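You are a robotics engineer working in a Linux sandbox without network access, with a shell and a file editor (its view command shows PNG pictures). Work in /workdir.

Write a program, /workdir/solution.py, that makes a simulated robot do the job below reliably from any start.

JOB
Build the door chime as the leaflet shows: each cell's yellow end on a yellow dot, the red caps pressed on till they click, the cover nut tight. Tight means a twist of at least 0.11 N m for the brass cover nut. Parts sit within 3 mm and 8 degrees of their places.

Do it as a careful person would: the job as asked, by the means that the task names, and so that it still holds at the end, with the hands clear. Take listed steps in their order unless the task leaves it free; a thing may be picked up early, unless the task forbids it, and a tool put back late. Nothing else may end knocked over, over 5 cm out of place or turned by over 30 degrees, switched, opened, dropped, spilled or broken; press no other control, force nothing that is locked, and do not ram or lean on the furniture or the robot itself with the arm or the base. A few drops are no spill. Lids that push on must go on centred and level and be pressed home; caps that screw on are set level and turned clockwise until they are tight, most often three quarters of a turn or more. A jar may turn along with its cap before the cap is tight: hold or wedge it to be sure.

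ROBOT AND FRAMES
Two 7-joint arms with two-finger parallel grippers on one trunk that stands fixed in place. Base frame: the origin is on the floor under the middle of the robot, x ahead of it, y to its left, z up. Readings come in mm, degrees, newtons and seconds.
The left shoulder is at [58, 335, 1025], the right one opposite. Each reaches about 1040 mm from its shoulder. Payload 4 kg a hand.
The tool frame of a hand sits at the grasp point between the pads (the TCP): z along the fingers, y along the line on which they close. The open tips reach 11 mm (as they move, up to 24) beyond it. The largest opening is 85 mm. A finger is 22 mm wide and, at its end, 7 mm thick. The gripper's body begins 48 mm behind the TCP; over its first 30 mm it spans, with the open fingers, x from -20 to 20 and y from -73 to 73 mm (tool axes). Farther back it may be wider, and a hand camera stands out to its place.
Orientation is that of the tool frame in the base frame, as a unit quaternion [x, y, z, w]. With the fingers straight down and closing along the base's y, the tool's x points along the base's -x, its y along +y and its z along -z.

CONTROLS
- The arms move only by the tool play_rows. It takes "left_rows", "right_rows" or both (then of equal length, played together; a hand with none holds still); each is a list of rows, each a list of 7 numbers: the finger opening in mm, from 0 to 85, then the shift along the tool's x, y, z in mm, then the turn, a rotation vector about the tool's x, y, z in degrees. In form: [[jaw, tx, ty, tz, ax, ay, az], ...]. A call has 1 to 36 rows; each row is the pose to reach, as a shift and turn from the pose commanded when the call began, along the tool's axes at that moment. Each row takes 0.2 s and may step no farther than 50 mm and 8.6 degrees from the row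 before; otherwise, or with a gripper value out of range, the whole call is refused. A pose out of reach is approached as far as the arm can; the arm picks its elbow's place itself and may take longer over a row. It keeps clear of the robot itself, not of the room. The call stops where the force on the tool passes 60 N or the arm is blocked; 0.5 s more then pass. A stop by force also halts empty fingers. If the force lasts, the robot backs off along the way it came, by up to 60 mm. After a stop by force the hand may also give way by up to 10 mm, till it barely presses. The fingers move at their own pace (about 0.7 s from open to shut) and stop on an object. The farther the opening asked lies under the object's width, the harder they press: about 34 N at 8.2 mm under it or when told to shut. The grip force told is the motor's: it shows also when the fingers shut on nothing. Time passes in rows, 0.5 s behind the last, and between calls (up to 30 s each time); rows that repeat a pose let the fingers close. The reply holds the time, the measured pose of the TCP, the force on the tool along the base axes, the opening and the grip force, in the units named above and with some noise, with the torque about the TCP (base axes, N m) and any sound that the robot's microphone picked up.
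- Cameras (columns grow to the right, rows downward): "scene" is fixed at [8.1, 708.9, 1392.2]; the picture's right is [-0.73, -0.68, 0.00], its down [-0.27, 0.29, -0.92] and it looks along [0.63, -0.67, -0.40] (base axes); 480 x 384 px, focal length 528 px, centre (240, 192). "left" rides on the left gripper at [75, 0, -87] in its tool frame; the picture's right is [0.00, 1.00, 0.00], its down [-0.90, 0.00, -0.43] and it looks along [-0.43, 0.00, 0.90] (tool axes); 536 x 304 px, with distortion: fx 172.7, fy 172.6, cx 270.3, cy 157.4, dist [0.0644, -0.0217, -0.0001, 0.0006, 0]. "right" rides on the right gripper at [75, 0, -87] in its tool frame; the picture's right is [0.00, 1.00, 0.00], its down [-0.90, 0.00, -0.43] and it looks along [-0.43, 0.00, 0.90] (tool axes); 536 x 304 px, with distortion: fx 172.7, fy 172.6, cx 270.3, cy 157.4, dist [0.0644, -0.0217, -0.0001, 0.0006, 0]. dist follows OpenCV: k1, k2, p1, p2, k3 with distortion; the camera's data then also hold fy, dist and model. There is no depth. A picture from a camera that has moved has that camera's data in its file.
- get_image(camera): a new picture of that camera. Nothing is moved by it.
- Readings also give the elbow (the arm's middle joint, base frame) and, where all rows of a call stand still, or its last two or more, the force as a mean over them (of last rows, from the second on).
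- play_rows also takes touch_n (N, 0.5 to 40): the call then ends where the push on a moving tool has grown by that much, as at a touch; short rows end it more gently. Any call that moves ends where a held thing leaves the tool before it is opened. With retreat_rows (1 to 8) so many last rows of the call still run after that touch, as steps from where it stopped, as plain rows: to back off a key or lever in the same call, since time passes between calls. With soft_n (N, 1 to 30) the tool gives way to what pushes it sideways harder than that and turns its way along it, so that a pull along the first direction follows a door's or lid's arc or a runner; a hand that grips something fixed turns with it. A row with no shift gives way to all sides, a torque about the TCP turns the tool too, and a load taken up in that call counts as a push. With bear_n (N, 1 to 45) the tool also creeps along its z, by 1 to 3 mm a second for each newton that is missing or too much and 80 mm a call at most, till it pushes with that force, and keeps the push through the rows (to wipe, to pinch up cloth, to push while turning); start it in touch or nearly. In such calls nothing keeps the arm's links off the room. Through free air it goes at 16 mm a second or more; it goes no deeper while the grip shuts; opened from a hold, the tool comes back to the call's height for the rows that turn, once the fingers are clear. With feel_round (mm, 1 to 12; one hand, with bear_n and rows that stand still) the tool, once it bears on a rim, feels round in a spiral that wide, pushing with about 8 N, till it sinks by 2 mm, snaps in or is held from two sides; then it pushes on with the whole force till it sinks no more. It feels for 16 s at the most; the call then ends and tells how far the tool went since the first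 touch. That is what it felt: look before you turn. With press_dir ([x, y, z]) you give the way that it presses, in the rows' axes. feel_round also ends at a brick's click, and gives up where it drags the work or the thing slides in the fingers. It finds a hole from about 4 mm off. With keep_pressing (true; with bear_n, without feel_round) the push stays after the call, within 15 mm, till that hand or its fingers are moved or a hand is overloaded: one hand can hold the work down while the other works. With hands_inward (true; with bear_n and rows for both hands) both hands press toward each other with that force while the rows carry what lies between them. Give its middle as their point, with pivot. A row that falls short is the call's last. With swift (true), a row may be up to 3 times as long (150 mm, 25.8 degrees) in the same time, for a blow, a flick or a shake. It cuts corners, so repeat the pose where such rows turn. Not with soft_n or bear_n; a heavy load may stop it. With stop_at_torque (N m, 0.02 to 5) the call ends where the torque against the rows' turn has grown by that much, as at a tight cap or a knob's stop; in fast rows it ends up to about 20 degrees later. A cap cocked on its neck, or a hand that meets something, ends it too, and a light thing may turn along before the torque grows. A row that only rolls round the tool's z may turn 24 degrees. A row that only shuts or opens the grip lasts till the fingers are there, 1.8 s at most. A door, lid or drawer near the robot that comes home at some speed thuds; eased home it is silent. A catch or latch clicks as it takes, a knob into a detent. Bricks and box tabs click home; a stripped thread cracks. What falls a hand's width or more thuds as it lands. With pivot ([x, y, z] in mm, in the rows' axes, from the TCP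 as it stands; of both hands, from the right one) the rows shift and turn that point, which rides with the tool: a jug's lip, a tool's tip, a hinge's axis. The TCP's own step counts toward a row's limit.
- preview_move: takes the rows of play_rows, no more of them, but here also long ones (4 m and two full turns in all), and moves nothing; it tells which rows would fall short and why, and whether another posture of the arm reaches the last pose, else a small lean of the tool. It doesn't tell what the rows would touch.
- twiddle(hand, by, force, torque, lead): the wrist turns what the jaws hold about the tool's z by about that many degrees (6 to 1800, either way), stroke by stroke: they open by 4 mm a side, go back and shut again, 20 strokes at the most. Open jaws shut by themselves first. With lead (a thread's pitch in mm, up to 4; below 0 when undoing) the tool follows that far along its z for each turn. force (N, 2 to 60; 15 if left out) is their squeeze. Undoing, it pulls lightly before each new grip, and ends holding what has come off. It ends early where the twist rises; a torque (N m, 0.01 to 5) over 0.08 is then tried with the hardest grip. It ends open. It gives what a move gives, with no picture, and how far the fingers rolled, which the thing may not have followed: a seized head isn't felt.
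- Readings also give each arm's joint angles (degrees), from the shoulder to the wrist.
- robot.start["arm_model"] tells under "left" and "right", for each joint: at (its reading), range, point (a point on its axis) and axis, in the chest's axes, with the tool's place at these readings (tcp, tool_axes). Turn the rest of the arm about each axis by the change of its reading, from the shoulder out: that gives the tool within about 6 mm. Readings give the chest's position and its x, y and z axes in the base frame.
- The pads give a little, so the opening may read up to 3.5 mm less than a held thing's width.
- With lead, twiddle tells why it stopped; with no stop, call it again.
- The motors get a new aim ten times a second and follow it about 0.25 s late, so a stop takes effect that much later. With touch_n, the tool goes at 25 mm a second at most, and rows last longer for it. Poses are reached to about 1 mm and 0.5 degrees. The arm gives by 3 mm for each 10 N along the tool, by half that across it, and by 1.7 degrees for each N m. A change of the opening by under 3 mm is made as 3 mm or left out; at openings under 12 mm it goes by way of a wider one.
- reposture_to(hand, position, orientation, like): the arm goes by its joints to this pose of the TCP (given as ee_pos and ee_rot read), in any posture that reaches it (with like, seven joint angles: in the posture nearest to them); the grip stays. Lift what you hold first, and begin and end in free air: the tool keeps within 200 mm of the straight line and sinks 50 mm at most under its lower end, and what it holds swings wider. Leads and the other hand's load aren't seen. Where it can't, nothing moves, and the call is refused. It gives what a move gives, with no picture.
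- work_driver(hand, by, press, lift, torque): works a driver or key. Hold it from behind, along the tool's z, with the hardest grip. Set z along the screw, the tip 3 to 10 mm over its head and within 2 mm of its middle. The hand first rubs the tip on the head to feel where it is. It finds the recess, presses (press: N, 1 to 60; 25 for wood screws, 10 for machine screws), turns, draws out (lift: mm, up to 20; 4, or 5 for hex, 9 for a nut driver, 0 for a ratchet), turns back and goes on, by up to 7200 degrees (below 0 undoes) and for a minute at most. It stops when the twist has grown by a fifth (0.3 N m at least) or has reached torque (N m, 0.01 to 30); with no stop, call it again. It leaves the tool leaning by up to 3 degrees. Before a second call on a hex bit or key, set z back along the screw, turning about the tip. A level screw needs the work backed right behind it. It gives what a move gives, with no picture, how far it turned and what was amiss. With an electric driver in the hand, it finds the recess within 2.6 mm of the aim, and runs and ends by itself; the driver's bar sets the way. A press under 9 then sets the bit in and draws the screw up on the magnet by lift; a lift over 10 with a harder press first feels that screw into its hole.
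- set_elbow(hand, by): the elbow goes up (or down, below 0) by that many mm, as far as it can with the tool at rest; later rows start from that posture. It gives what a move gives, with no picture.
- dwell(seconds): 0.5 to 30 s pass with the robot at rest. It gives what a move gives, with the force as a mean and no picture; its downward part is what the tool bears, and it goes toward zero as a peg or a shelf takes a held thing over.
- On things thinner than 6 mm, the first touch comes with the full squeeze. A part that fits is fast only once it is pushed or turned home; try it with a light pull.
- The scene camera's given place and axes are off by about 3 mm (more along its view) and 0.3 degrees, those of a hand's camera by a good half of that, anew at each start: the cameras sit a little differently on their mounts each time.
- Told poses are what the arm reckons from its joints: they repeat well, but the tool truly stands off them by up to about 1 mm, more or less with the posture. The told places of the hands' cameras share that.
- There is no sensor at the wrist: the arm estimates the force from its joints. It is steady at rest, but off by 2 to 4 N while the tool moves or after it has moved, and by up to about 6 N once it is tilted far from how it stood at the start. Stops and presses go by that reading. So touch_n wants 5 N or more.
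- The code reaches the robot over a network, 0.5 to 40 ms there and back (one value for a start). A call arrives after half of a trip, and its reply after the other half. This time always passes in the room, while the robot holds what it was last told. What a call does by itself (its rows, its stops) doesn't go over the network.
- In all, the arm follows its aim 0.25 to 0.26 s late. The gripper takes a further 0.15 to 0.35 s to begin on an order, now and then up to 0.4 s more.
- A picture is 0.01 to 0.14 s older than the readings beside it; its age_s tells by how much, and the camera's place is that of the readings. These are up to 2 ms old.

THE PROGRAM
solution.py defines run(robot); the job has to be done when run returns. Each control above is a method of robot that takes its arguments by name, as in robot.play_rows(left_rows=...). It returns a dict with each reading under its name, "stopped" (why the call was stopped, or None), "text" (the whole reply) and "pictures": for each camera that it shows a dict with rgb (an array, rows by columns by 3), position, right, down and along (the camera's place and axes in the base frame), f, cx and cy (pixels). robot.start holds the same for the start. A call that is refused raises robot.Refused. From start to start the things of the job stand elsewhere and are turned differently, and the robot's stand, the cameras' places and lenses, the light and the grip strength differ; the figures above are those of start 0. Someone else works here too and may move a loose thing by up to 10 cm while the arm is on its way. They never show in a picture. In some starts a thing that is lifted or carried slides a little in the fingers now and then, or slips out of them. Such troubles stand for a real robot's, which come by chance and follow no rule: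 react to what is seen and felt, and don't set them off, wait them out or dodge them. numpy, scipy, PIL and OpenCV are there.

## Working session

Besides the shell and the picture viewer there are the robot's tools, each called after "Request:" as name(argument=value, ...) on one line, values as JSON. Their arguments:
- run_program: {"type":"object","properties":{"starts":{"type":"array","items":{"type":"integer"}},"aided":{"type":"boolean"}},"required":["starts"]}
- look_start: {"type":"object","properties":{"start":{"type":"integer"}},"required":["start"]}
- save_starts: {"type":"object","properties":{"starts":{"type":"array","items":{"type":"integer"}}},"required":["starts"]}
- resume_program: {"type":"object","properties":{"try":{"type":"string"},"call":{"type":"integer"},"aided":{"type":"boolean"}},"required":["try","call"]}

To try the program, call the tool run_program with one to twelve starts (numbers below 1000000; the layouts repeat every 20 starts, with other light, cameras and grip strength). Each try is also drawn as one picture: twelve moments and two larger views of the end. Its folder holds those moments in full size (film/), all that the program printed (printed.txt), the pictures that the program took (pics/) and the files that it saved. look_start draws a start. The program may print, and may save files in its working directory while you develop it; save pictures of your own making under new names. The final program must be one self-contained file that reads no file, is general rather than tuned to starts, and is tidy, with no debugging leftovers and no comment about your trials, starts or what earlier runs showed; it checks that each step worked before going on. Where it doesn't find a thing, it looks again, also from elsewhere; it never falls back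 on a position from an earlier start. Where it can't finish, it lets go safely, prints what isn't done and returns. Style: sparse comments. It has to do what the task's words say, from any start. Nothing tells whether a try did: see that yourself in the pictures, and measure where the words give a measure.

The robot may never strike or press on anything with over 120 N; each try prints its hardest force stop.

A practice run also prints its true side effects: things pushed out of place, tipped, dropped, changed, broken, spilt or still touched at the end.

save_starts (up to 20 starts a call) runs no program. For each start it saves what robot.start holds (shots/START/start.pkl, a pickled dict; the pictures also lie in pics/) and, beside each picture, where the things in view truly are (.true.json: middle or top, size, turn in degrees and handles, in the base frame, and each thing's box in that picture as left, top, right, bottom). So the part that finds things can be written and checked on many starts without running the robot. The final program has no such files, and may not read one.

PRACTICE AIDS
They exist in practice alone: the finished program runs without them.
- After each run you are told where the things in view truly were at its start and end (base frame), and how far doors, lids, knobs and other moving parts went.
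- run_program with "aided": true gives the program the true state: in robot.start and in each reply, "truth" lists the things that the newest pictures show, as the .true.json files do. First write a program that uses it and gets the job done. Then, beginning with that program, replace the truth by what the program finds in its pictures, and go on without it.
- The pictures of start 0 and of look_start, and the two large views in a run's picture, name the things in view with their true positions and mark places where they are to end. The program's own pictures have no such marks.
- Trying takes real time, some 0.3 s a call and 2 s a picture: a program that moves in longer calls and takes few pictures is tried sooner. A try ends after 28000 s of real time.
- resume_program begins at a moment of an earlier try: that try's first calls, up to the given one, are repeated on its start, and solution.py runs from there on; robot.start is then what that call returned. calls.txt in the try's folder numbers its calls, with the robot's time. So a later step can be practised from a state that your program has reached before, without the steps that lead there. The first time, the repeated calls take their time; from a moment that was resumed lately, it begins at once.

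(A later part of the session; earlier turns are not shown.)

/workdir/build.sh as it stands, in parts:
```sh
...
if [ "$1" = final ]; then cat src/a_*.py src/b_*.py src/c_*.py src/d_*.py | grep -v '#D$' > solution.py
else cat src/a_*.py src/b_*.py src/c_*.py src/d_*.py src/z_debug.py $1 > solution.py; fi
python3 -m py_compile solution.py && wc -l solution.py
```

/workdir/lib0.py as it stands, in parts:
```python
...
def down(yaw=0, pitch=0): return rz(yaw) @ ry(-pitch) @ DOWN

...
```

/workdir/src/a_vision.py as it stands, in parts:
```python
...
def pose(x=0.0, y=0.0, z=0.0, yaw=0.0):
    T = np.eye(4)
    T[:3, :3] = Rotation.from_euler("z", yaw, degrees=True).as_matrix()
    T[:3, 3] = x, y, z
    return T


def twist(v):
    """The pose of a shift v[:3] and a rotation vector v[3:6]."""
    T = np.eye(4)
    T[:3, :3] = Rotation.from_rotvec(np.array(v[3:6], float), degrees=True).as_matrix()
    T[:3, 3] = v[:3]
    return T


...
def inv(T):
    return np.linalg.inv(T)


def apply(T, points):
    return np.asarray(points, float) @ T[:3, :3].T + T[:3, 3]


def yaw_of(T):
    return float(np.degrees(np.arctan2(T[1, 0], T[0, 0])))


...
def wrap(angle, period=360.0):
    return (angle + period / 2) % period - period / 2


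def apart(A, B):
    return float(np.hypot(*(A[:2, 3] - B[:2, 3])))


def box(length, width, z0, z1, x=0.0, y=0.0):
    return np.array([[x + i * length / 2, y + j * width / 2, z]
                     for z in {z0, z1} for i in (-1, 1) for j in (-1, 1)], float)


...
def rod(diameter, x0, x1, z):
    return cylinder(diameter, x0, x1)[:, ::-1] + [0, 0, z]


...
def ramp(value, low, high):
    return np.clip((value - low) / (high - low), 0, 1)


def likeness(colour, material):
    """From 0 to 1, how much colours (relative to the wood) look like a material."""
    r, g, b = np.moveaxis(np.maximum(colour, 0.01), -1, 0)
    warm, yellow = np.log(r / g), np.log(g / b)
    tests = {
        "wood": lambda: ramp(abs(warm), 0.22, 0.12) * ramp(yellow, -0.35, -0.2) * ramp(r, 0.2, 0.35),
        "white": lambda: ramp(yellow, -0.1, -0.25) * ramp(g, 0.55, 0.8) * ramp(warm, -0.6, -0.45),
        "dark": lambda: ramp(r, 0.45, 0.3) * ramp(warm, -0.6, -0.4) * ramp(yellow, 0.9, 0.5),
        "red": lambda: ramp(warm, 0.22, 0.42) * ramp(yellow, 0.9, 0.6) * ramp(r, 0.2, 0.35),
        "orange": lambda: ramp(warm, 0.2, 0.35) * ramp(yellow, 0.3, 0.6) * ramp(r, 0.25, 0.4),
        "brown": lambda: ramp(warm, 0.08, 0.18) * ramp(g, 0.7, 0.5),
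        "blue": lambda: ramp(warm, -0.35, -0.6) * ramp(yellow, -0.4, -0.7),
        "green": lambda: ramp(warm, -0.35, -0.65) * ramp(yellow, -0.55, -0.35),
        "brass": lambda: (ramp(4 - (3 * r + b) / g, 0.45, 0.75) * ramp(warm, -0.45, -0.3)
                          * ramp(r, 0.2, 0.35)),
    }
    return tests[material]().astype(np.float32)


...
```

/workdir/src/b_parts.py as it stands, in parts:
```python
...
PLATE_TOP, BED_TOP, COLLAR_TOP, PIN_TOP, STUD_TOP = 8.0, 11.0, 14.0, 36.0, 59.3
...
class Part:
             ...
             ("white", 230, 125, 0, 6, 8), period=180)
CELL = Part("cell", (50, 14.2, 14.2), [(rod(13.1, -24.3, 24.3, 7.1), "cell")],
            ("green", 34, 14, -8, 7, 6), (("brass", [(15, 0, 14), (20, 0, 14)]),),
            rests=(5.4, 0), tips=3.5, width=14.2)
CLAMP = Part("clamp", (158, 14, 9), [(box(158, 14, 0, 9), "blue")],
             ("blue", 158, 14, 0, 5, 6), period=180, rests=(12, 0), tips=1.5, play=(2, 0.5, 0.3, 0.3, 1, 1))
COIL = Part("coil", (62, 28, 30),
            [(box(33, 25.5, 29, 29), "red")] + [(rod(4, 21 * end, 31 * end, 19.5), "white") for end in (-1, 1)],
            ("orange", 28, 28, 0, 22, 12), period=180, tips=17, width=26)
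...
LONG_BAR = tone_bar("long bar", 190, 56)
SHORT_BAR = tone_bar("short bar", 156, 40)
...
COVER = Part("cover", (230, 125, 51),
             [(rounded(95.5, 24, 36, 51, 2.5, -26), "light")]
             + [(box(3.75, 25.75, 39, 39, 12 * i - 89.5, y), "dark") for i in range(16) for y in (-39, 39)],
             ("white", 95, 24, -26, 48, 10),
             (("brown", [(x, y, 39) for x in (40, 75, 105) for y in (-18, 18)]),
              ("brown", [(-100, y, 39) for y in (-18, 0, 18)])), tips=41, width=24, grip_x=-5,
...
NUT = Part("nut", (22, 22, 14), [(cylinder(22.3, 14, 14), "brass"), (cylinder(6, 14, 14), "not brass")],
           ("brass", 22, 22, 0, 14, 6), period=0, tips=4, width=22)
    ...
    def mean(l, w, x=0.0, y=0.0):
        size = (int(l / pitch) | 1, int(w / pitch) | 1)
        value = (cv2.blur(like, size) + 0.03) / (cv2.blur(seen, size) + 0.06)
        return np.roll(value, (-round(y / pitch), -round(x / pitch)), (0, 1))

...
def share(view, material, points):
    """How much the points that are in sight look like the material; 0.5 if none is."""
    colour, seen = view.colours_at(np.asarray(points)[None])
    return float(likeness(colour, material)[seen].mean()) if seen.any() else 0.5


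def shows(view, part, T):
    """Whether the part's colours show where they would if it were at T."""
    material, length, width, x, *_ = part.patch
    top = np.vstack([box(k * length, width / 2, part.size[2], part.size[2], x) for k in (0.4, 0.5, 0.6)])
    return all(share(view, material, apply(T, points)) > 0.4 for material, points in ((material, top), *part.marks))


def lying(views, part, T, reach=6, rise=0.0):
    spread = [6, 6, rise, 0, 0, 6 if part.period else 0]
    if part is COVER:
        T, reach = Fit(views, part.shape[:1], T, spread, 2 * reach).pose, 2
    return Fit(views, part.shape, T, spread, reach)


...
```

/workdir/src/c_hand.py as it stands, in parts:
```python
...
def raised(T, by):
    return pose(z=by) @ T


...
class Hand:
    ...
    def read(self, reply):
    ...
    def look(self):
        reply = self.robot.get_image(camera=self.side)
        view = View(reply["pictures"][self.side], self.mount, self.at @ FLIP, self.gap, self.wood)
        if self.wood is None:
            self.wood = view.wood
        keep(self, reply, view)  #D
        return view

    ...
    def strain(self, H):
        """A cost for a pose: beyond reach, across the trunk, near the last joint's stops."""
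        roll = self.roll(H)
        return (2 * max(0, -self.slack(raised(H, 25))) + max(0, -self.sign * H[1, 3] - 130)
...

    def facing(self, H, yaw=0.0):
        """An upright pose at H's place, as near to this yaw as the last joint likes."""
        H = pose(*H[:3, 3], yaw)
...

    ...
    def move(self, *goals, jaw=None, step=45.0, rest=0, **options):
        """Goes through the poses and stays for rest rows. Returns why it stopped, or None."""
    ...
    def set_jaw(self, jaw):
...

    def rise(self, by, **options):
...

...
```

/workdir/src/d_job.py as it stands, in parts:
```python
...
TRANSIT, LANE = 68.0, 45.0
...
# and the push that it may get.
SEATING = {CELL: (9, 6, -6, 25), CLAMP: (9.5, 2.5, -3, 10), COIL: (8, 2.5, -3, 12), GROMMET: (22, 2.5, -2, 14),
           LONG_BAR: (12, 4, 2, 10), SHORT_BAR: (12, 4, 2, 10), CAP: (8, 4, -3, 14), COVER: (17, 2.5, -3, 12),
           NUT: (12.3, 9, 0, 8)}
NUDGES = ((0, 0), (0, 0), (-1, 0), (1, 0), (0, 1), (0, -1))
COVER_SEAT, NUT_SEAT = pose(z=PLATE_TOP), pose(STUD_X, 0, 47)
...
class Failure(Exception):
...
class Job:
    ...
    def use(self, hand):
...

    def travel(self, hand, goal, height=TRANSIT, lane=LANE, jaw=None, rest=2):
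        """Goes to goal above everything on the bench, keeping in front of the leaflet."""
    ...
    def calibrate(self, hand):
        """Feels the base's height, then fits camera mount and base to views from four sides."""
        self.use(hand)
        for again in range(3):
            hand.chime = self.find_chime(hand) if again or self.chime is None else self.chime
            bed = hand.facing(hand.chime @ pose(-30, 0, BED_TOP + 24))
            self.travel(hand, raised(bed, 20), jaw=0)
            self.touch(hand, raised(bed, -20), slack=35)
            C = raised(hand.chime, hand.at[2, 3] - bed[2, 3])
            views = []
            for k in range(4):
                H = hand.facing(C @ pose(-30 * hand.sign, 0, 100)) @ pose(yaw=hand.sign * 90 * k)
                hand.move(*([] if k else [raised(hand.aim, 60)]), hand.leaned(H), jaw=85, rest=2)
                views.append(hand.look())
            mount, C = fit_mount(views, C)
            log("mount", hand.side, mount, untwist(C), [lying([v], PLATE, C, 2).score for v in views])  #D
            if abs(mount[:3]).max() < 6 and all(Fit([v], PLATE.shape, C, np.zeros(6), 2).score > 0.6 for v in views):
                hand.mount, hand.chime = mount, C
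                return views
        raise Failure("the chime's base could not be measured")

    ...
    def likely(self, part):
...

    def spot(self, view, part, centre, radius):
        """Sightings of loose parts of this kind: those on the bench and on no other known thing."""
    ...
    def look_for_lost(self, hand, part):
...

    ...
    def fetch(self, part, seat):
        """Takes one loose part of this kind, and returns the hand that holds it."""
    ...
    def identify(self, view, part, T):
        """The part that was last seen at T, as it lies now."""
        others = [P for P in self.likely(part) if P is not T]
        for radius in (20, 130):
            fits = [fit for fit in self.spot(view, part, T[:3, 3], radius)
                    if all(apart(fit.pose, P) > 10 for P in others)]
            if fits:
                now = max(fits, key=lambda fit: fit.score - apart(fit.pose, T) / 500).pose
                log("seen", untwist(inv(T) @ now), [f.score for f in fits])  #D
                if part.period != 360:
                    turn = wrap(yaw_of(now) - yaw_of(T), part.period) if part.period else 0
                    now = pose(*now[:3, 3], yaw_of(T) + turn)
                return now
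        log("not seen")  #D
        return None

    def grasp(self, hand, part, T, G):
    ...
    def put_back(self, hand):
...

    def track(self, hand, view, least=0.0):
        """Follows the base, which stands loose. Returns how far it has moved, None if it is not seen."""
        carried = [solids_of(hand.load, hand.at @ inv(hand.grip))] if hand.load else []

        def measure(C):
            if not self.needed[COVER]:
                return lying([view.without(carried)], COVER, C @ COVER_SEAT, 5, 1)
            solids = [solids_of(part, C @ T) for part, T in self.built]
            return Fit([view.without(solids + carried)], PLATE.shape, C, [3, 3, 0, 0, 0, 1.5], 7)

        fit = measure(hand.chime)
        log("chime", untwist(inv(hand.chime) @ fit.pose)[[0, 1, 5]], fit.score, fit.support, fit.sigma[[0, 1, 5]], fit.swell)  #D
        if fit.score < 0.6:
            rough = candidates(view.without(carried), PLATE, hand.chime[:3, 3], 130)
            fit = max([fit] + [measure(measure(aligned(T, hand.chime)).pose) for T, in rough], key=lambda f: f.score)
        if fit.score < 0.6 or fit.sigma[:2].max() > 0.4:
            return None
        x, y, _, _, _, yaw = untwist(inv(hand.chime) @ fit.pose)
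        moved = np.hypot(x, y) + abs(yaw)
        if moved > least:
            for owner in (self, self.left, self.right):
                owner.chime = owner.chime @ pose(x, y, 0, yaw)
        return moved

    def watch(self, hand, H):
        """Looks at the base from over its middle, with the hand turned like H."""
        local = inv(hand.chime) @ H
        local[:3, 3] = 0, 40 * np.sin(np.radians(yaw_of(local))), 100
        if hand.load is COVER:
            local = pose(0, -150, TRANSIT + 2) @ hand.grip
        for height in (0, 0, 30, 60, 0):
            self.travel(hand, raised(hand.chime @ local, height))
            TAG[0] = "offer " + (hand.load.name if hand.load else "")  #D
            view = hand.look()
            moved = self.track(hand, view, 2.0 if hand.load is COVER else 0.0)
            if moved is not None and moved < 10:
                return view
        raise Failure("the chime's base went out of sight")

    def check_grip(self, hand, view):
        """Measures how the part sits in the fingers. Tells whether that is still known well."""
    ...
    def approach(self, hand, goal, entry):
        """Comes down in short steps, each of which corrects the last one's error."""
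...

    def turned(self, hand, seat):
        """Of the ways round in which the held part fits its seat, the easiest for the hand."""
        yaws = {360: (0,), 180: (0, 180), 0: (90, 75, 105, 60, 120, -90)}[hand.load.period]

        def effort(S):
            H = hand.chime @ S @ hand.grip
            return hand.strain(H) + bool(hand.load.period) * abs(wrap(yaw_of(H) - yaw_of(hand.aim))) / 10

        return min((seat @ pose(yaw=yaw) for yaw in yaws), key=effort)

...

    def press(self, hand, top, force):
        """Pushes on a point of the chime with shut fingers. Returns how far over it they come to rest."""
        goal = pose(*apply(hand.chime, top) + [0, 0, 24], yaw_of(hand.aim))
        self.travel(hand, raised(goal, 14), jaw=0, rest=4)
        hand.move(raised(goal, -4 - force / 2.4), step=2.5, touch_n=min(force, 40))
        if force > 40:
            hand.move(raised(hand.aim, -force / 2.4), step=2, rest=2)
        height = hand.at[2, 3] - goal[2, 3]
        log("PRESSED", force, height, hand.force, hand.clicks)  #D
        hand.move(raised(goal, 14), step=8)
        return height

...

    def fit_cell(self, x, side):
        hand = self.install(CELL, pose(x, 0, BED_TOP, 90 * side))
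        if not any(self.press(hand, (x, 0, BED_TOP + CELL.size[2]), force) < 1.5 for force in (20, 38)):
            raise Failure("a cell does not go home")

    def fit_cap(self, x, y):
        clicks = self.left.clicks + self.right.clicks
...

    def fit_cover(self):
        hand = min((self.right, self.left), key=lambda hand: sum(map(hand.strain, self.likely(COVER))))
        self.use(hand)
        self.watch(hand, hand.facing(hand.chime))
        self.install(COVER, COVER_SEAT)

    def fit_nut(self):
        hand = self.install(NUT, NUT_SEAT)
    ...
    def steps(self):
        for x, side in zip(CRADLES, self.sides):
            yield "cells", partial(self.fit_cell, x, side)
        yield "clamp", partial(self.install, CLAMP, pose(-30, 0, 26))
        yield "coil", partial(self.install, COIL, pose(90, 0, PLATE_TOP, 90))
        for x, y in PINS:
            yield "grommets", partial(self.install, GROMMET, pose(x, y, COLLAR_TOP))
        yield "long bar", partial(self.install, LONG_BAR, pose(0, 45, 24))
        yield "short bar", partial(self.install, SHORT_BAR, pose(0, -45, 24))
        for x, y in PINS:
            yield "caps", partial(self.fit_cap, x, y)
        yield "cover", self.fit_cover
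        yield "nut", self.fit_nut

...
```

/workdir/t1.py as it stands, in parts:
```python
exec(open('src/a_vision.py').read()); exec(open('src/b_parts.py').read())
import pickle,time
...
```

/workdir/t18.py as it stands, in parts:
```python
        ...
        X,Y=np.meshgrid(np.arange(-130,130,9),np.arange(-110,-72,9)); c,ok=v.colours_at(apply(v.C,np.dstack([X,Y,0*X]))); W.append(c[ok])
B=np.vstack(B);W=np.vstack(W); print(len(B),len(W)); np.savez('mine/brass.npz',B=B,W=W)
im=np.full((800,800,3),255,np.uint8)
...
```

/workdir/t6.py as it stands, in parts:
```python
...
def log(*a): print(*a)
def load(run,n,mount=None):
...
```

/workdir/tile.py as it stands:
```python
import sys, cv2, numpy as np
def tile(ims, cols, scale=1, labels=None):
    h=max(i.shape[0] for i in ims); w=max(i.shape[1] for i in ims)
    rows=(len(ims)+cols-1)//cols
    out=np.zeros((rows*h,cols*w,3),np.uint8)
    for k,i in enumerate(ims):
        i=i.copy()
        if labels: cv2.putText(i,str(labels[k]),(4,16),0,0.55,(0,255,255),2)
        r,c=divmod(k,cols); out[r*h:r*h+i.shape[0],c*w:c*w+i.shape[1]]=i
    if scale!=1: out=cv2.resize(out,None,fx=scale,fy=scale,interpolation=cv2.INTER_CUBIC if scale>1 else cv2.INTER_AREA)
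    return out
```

View /workdir/mine/o.png

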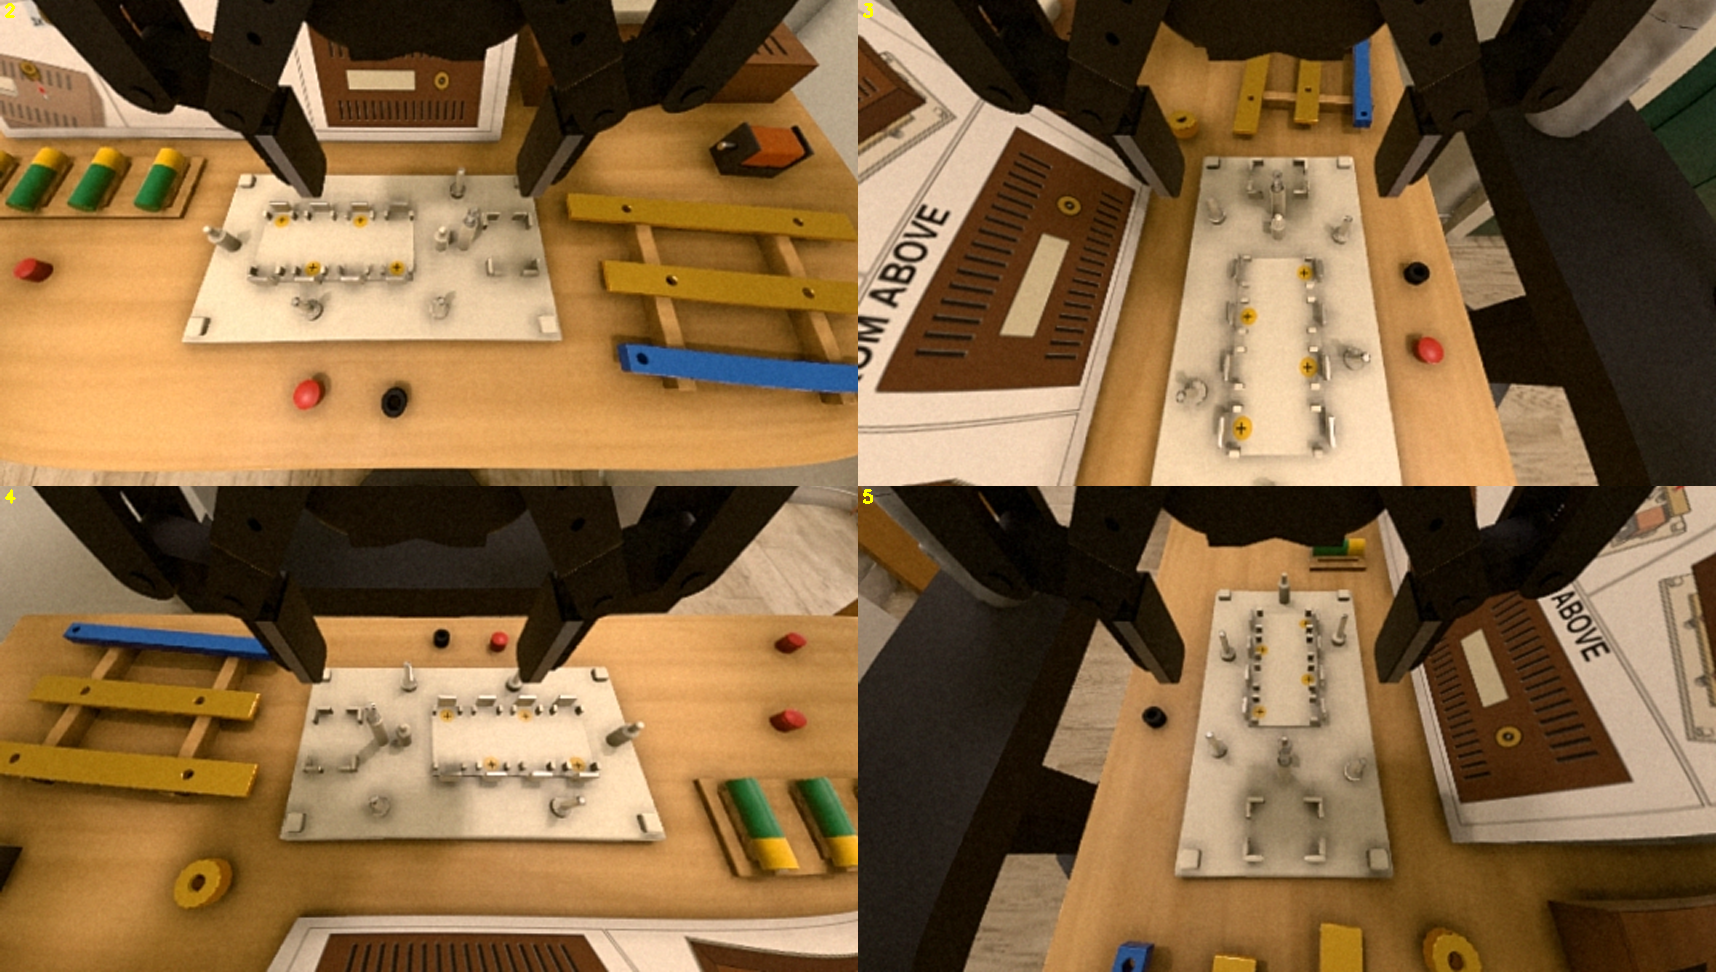

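```bash
cd /workdir && cat > t19.py <<'E'
from t6 import *
d=np.load('mine/brass.npz'); B,W=d['B'],d['W']; print(B.shape,W.shape)
def f(c):
    r,g,b=np.maximum(c,0.01).T; return r,g,b,np.log(r/g),np.log(g/b)
def rep(n,fn): print(n,'brass',np.mean(fn(*f(B))).round(3),(fn(*f(B))>.5).mean().round(3),'wood',np.mean(fn(*f(W))).round(4),(fn(*f(W))>.5).mean().round(4))
rep('old',lambda r,g,b,w,y: ramp(4-(3*r+b)/g,.45,.75))
rep('low',lambda r,g,b,w,y: ramp(4-(3*r+b)/g,.35,.55))
rep('low2',lambda r,g,b,w,y: ramp(4-(3*r+b)/g,.3,.5))
for k in (4,6,8,10,12):
  for a,c in ((.3,.6),(.35,.65),(.4,.7)):
    rep(f'line {k} {a}',lambda r,g,b,w,y: ramp(y-k*w,a,c)*ramp(y,.25,.45))
E
python3 t19.py; sed -n 72,100p runs/011_start7/log.txt | cut -c1-220
```

```text
(6984, 3) (11159, 3)
old brass 0.8 0.923 wood 0.0015 0.0006
low brass 0.995 0.998 wood 0.0202 0.0119
low2 brass 0.999 1.0 wood 0.0449 0.0343
line 4 0.3 brass 1.0 1.0 wood 0.1862 0.1825
line 4 0.35 brass 0.999 1.0 wood 0.1577 0.1526
line 4 0.4 brass 0.998 0.999 wood 0.1319 0.1277
line 6 0.3 brass 1.0 1.0 wood 0.0927 0.0881
line 6 0.35 brass 0.999 1.0 wood 0.0722 0.0688
line 6 0.4 brass 0.999 0.999 wood 0.0551 0.0512
line 8 0.3 brass 1.0 1.0 wood 0.0348 0.0302
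line 8 0.35 brass 0.999 1.0 wood 0.0245 0.0211
line 8 0.4 brass 0.999 1.0 wood 0.0165 0.0136
line 10 0.3 brass 1.0 1.0 wood 0.0114 0.0092
line 10 0.35 brass 0.999 1.0 wood 0.0073 0.0056
line 10 0.4 brass 0.999 1.0 wood 0.0046 0.0022
line 12 0.3 brass 1.0 1.0 wood 0.004 0.0025
line 12 0.35 brass 1.0 1.0 wood 0.0026 0.0018
line 12 0.4 brass 0.999 1.0 wood 0.0017 0.0014
[ 125 c55]     l at [  0.37  39.61 100.2 ] yaw -0 tilt 0.3 err [ 0.37 -0.39  0.2 ] F [-1.  -0.6 -0.7] gap 14.0 27.4 j7 143 spl 34  
[ 127 c56]   view 20 left offer cell
[ 127 c56] chime [-0.36  0.2   0.1 ] 0.98 335 [0.06 0.04 0.03] 0.37
[ 127 c56] held [ 0.98  0.65 -0.   -0.    0.   -0.  ] 0.61 27 [0.18 0.14 0.   0.   0.   0.  ] True
[ 128 c57]     l at [-71.52  -1.17  57.4 ] yaw 0 tilt 0.2 err [-0.16  0.14  0.6 ] F [-0.7 -0.1 -1.1] gap 14.0 27.9 j7 145 spl 42  
[ 130 c58]     l at [-71.12  -1.07  53.5 ] yaw 0 tilt 0.3 err [ 0.24  0.24 -0.3 ] F [-0.4  0.1 -0.8] gap 14.0 27.5 j7 145 spl 41  
[ 131 c59]     l at [-71.42  -0.97  51.1 ] yaw -0 tilt 0.3 err [-0.06  0.34 -0.2 ] F [-0.4 -0.3 -0.8] gap 14.0 27.8 j7 145 spl 43  
[ 132 c60]     l at [-70.92  -1.77  49.3 ] yaw -0 tilt 0.4 err [ 0.43 -0.46 -0.  ] F [ 0.   0.3 -0.6] gap 14.0 27.4 j7 145 spl 42  
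[ 136 c61]     l at [-71.02  -1.37  39.4 ] yaw -0 tilt 0.5 err [ 0.34 -0.06  6.6 ] F [-2.2 -2.7 10.6] gap 14.0 27.9 j7 145 spl 44 {'touch_n': 25} 
[ 136 c61] DOWN cell (0, 0) [ 0.34 -0.06  0.6 ]
[ 137 c62]     l at [-71.02  -1.37  39.4 ] yaw -0 tilt 0.5 err [0. 0. 0.] F [-1.3 -0.8 -0.6] gap 14.0 28.1 j7 145 spl 44  
[ 139 c63]     l at [-71.02  -1.37  39.4 ] yaw -0 tilt 0.5 err [0. 0. 0.] F [-1.7 -0.7 -1.3] gap 18.0 0.0 j7 145 spl 44  
[ 140 c64]     l at [-71.02  -1.57  62.1 ] yaw -0 tilt 0.6 err [-0.  -0.2  0. ] F [-0.4  0.6 -1.6] gap 18.0 0.0 j7 145 spl 43  
[ 141 c65]   view 21 left placed cell
[ 143 c66]     l at [-72.02   0.23  63.1 ] yaw -0 tilt 0.3 err [-0.02  0.23 -0.1 ] F [-0.6  0.3 -1.5] gap 0.0 26.1 j7 145 spl 43  
[ 146 c67]     l at [-72.12  -0.37  49.5 ] yaw -0 tilt 0.3 err [-0.12 -0.37 12.64] F [-1.6 -1.1  1.9] gap 0.0 26.2 j7 146 spl 41 {'touch_n': 20} stopped in row 11 (left hand): TOUCH
[ 146 c67] PRESSED 20 0.3 [-1.1  1.6  1.9] 0
[ 148 c68]     l at [-72.02   0.03  62.8 ] yaw -0 tilt 0.3 err [-0.02  0.03 -0.4 ] F [-0.9 -1.5 -1.8] gap 0.0 26.5 j7 146 spl 41  
[ 148 c68] STEP cells
[ 148 c68] plan cell left 6.02 [-212.79   51.92    5.4 ] [ 0.   0.  27.5  0.   0.   0. ]
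[ 150 c69]     l at [-212.11   52.86   65.8 ] yaw -0 tilt 0.1 err [ 0.34 -0.04 -0.59] F [-1.7 -0.1 -1.2] gap 23.9 0.1 j7 163 spl 37  
[ 150 c70]   view 22 left hover cell
[ 150 c70] seen [-1.04  0.63 -0.    0.    0.    0.2 ] [0.9206349206349206]
[ 151 c71]     l at [-213.11   51.76   48.1 ] yaw -0 tilt 0.1 err [-0.02 -0.1  -0.29] F [ 0.5 -0.6 -1.3] gap 23.9 0.0 j7 162 spl 38  
[ 152 c72]     l at [-213.11   51.76   33.7 ] yaw -0 tilt 0.1 err [-0.02 -0.1   0.01] F [-0.9 -0.5 -0.6] gap 23.9 0.0 j7 162 spl 40 {'touch_n': 7} 
[ 154 c73]     l at [-213.21   51.66   33.7 ] yaw -0 tilt 0.1 err [-0.11 -0.15  0.  ] F [-1.  -0.9 -0.6] gap 14.0 24.2 j7 162 spl 39  
[ 156 c74]     l at [-213.21   51.86   46.3 ] yaw -0 tilt 0.1 err [-0.05  0.12  0.6 ] F [-1.8 -0.3 -1.1] gap 14.0 24.0 j7 162 spl 39  
[ 163 c75]     l at [-18.42 -31.99  99.7 ] yaw 164 tilt 0.3 err [0.11 0.62 0.09] F [-0.9  0.6 -0.4] gap 14.0 23.6 j7 -10 spl -39  
[ 165 c76]     l at [ -0.23 -39.99  99.8 ] yaw 180 tilt 0.4 err [-0.23  0.01 -0.2 ] F [ 0.   0.2 -0.6] gap 14.0 24.7 j7 -27 spl -46  
```

```bash
cd /workdir && cp -r src src_011 && python3 - <<'E'
import re
def sub(f,a,b):
    s=open(f).read(); assert s.count(a)==1,(f,a,s.count(a)); open(f,'w').write(s.replace(a,b))
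A,B,C,D='src/a_vision.py','src/b_parts.py','src/c_hand.py','src/d_job.py'
sub(A,'''(ramp(4 - (3 * r + b) / g, 0.45, 0.75) * ramp(warm, -0.45, -0.3)
                          * ramp(r, 0.2, 0.35)),''','''(ramp(yellow - 11 * warm, 0.35, 0.65) * ramp(yellow, 0.25, 0.45)
                          * ramp(warm, -0.45, -0.3) * ramp(r, 0.2, 0.35)),''')
sub(A,'ramp(yellow, 0.9, 0.6) * ramp(r, 0.2, 0.35)','ramp(yellow, 0.9, 0.6) * ramp(r, 0.12, 0.22)')
sub(B,'''    material, length, width, x, *_ = part.patch
    top = np.vstack([box(k * length, width / 2, part.size[2], part.size[2], x) for k in (0.4, 0.5, 0.6)])
    return all(share(view, material, apply(T, points)) > 0.4 for material, points in ((material, top), *part.marks))''',
'''    material, length, width, x, z, _ = part.patch
    patch = np.vstack([box(k * length, width / 2, z, z, x) for k in (0.4, 0.5, 0.6)])
    return all(share(view, material, apply(T, points)) > 0.4 for material, points in ((material, patch), *part.marks))''')
sub(B,'rod(13.1, -24.3, 24.3, 7.1)','rod(13.1, -25, 23.6, 7.1)')
sub(D,'''NUDGES =''','''# For parts that sit between walls: the corner that goes in first, and the room at each wall.
POCKETS = {CELL: ((-25, 0, 0), 1.0), COIL: ((-20, -14, 0), 0.5)}
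NUDGES =''')
sub(D,'''            self.use(hand)
            self.travel(hand, raised(T @ G,''','''            self.use(hand)
            if part is COVER:
                self.watch(hand, hand.facing(hand.chime))
            self.travel(hand, raised(T @ G,''')
sub(D,'''    def track(self, hand, view, least=0.0):''','''    def track(self, hand, view):''')
sub(D,'''        moved = np.hypot(x, y) + abs(yaw)
        if moved > least:
            for owner in (self, self.left, self.right):
                owner.chime = owner.chime @ pose(x, y, 0, yaw)
        return moved
''','''        for owner in (self, self.left, self.right):
            owner.chime = owner.chime @ pose(x, y, 0, yaw)
        return np.hypot(x, y) + abs(yaw)
''')
sub(D,'''        if hand.load is COVER:
            local = pose(0, -150, TRANSIT + 2) @ hand.grip
        for height in (0, 0, 30, 60, 0):''','''        if hand.load is COVER:
            self.travel(hand, raised(H, 55))
            TAG[0] = "offer cover"  #D
            return hand.look()
        for height in (0, 0, 30, 60, 0):''')
sub(D,'''self.track(hand, view, 2.0 if hand.load is COVER else 0.0)''','self.track(hand, view)')
s=open(D).read()
i=s.index('    def turned(self'); j=s.index('    def press(self')
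s=s[:i]+'''    def tuck(self, hand, goal, seat, entry):
        """Dips one corner of the part into its pocket, draws it against the walls, and levels the part."""
        corner, room = POCKETS[hand.load]
        pivot, out = hand.chime @ seat @ pose(*corner), np.sign(corner[:2])
        lean = 7 * np.array([-out[1], out[0], 0])

        def at(shift, height, share):
            return pivot @ twist([*out * shift, height, *lean * share]) @ inv(pivot) @ goal

        self.approach(hand, at(-1.5, 0, 1), entry)
        hand.move(at(-1.5, entry - 3, 1), step=2)
        hand.move(at(room + 0.5, entry - 3, 1), step=1, rest=1)
        hand.move(*(at(room + 0.5 + k / 12, entry - 3, 1 - k / 4) for k in range(1, 5)), rest=1)
        return at(room + 0.5, 0, 0)

    def turned(self, hand, seat):
        """Of the ways round in which the held part fits its seat, the easiest for the hand."""
        yaws = {360: (0,), 180: (0, 180), 0: (90, 75, 105, 60, 120, -90)}[hand.load.period]

        def effort(S):
            H = hand.chime @ S @ hand.grip
            return hand.strain(H) + bool(hand.load.period) * abs(wrap(yaw_of(H) - yaw_of(hand.aim))) / 10

        return min((seat @ pose(yaw=yaw) for yaw in yaws), key=effort)

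    def insert(self, hand, seat):
        """Brings the held part into its seat, and tells whether it went in."""
        entry, inside, depth, push = SEATING[hand.load]
        turned = self.turned(hand, seat)
        for nudge in NUDGES:
            if not self.check_grip(hand, self.watch(hand, hand.chime @ turned @ hand.grip)):
                break
            goal = hand.chime @ pose(*nudge) @ turned @ hand.grip
            goal = hand.chime @ pose(*OFF.get(hand.load.name, lambda: (0, 0))()) @ inv(hand.chime) @ goal  #D
            if hand.load in POCKETS:
                goal = self.tuck(hand, goal, seat, entry)
            else:
                self.approach(hand, goal, entry)
            hand.move(raised(goal, depth), step=2, touch_n=push)
            height = hand.at[2, 3] - goal[2, 3]
            log("DOWN" if height < inside else "STALL", hand.load.name, nudge, hand.chime[:3, :3].T @ (hand.at[:3, 3] - goal[:3, 3]), hand.force)  #D
            if height < inside:
                hand.move(hand.at)
                return True
            TAG[0] = "stall"; hand.look()  #D
            hand.rise(entry + 5 - height, step=3)
        return False

    def is_home(self, hand, part, seat):
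        """Presses on the part to feel whether it lies all the way down."""
        top = apply(seat, [part.grip_x, 0, part.size[2]])
        for force in PRESSES[part]:
            self.watch(hand, hand.aim) if part in POCKETS else None
            if self.press(hand, top, force) < 1.5:
                return True
        return not PRESSES[part]

    def take_out(self, hand, part, seat):
        origin, T = hand.origin, raised(hand.chime @ self.turned_like(hand, part, seat), 2)
        self.travel(hand, raised(T @ hand.grip, 30), jaw=part.width + 4)
        if self.grasp(hand, part, T, hand.grip):
            hand.origin = origin
            self.put_back(hand)

    def install(self, part, seat):
        for _ in range(6):
            try:
                hand = self.fetch(part, seat)
                if not self.insert(hand, seat):
                    self.put_back(hand)
                    continue
                hand.set_jaw(part.width + 4)
                released = hand.aim
                hand.move(raised(hand.aim, 8), raised(hand.aim, max(SEATING[part][0], part.size[2] - part.tips) + 12),
                          step=8, rest=1)
                TAG[0] = "placed " + part.name  #D
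                if shows(hand.look(), part, hand.chime @ seat @ pose(z=6 if part is NUT else 0)):
                    if self.is_home(hand, part, seat):
                        self.needed[part] -= 1
                        self.built.append((part, seat))
                        return hand
                    log("NOT HOME")  #D
                    if self.take_out(hand, part, released):
                        continue
                log("NOT PLACED")  #D
            except Slipped:
                log("SLIPPED", part.name)  #D
                pass
            self.look_for_lost(self.active, part)
        raise Failure(f"the {part.name} did not go into its place")

'''+s[j:]
open(D,'w').write(s)
sub(D,'''        for force in PRESSES[part]:
            self.watch(hand, hand.aim) if part in POCKETS else None
            if self.press(hand, top, force) < 1.5:
                return True
        return not PRESSES[part]

    def take_out(self, hand, part, seat):
        origin, T = hand.origin, raised(hand.chime @ self.turned_like(hand, part, seat), 2)
        self.travel(hand, raised(T @ hand.grip, 30), jaw=part.width + 4)
        if self.grasp(hand, part, T, hand.grip):
            hand.origin = origin
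            self.put_back(hand)
''','''        return part not in PRESSES or any(self.press(hand, top, force) < 1.5 for force in PRESSES[part])

    def take_out(self, hand, part, H):
        """Grips the part again where the hand let go of it, and lays it back on the bench."""
        origin = hand.origin
        self.travel(hand, raised(H, 30), jaw=part.width + 4)
        if not self.grasp(hand, part, raised(H, 1.5) @ inv(hand.grip), hand.grip):
            return False
        hand.origin = origin
        self.put_back(hand)
        return True
''')
sub(D,'''NUDGES =''','''PRESSES = {CELL: (20, 38), CLAMP: (8, 20), COIL: (8, 20), LONG_BAR: (8, 15), SHORT_BAR: (8, 15), COVER: (8, 20)}
NUDGES =''')
sub(D,'''    def fit_cell(self, x, side):
        hand = self.install(CELL, pose(x, 0, BED_TOP, 90 * side))
        if not any(self.press(hand, (x, 0, BED_TOP + CELL.size[2]), force) < 1.5 for force in (20, 38)):
            raise Failure("a cell does not go home")

''','')
sub(D,'''partial(self.fit_cell, x, side)''','partial(self.install, CELL, pose(x, 0, BED_TOP, 90 * side))')
sub(D,'''    def fit_cover(self):
        hand = min((self.right, self.left), key=lambda hand: sum(map(hand.strain, self.likely(COVER))))
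        self.use(hand)
        self.watch(hand, hand.facing(hand.chime))
        self.install(COVER, COVER_SEAT)

''','')
sub(D,'self.fit_cover','partial(self.install, COVER, COVER_SEAT)')
sub(D,'CELL: (9, 6, -6, 25)','CELL: (9, 3, -4, 14)')
sub(D,'''        others = [P for P in self.likely(part) if P is not T]
        for radius in (20, 130):
            fits = [fit for fit in self.spot(view, part, T[:3, 3], radius)
                    if all(apart(fit.pose, P) > 10 for P in others)]
''','''        others = [P for P in self.likely(part) if P is not T]
        for radius in (20, 130):
            fits = [fit for fit in self.spot(view, part, T[:3, 3], radius)
                    if all(apart(fit.pose, P) > 10 for P in others)]
            if not fits and radius == 20:
                fits = [fit for fit in [lying([view], part, T)] if fit.score > 0.6 and shows(view, part, fit.pose)]
''')
open('src/z_debug.py','a').write("OFF = {}\n")
E
./build.sh
```

```text
1193 solution.py
```

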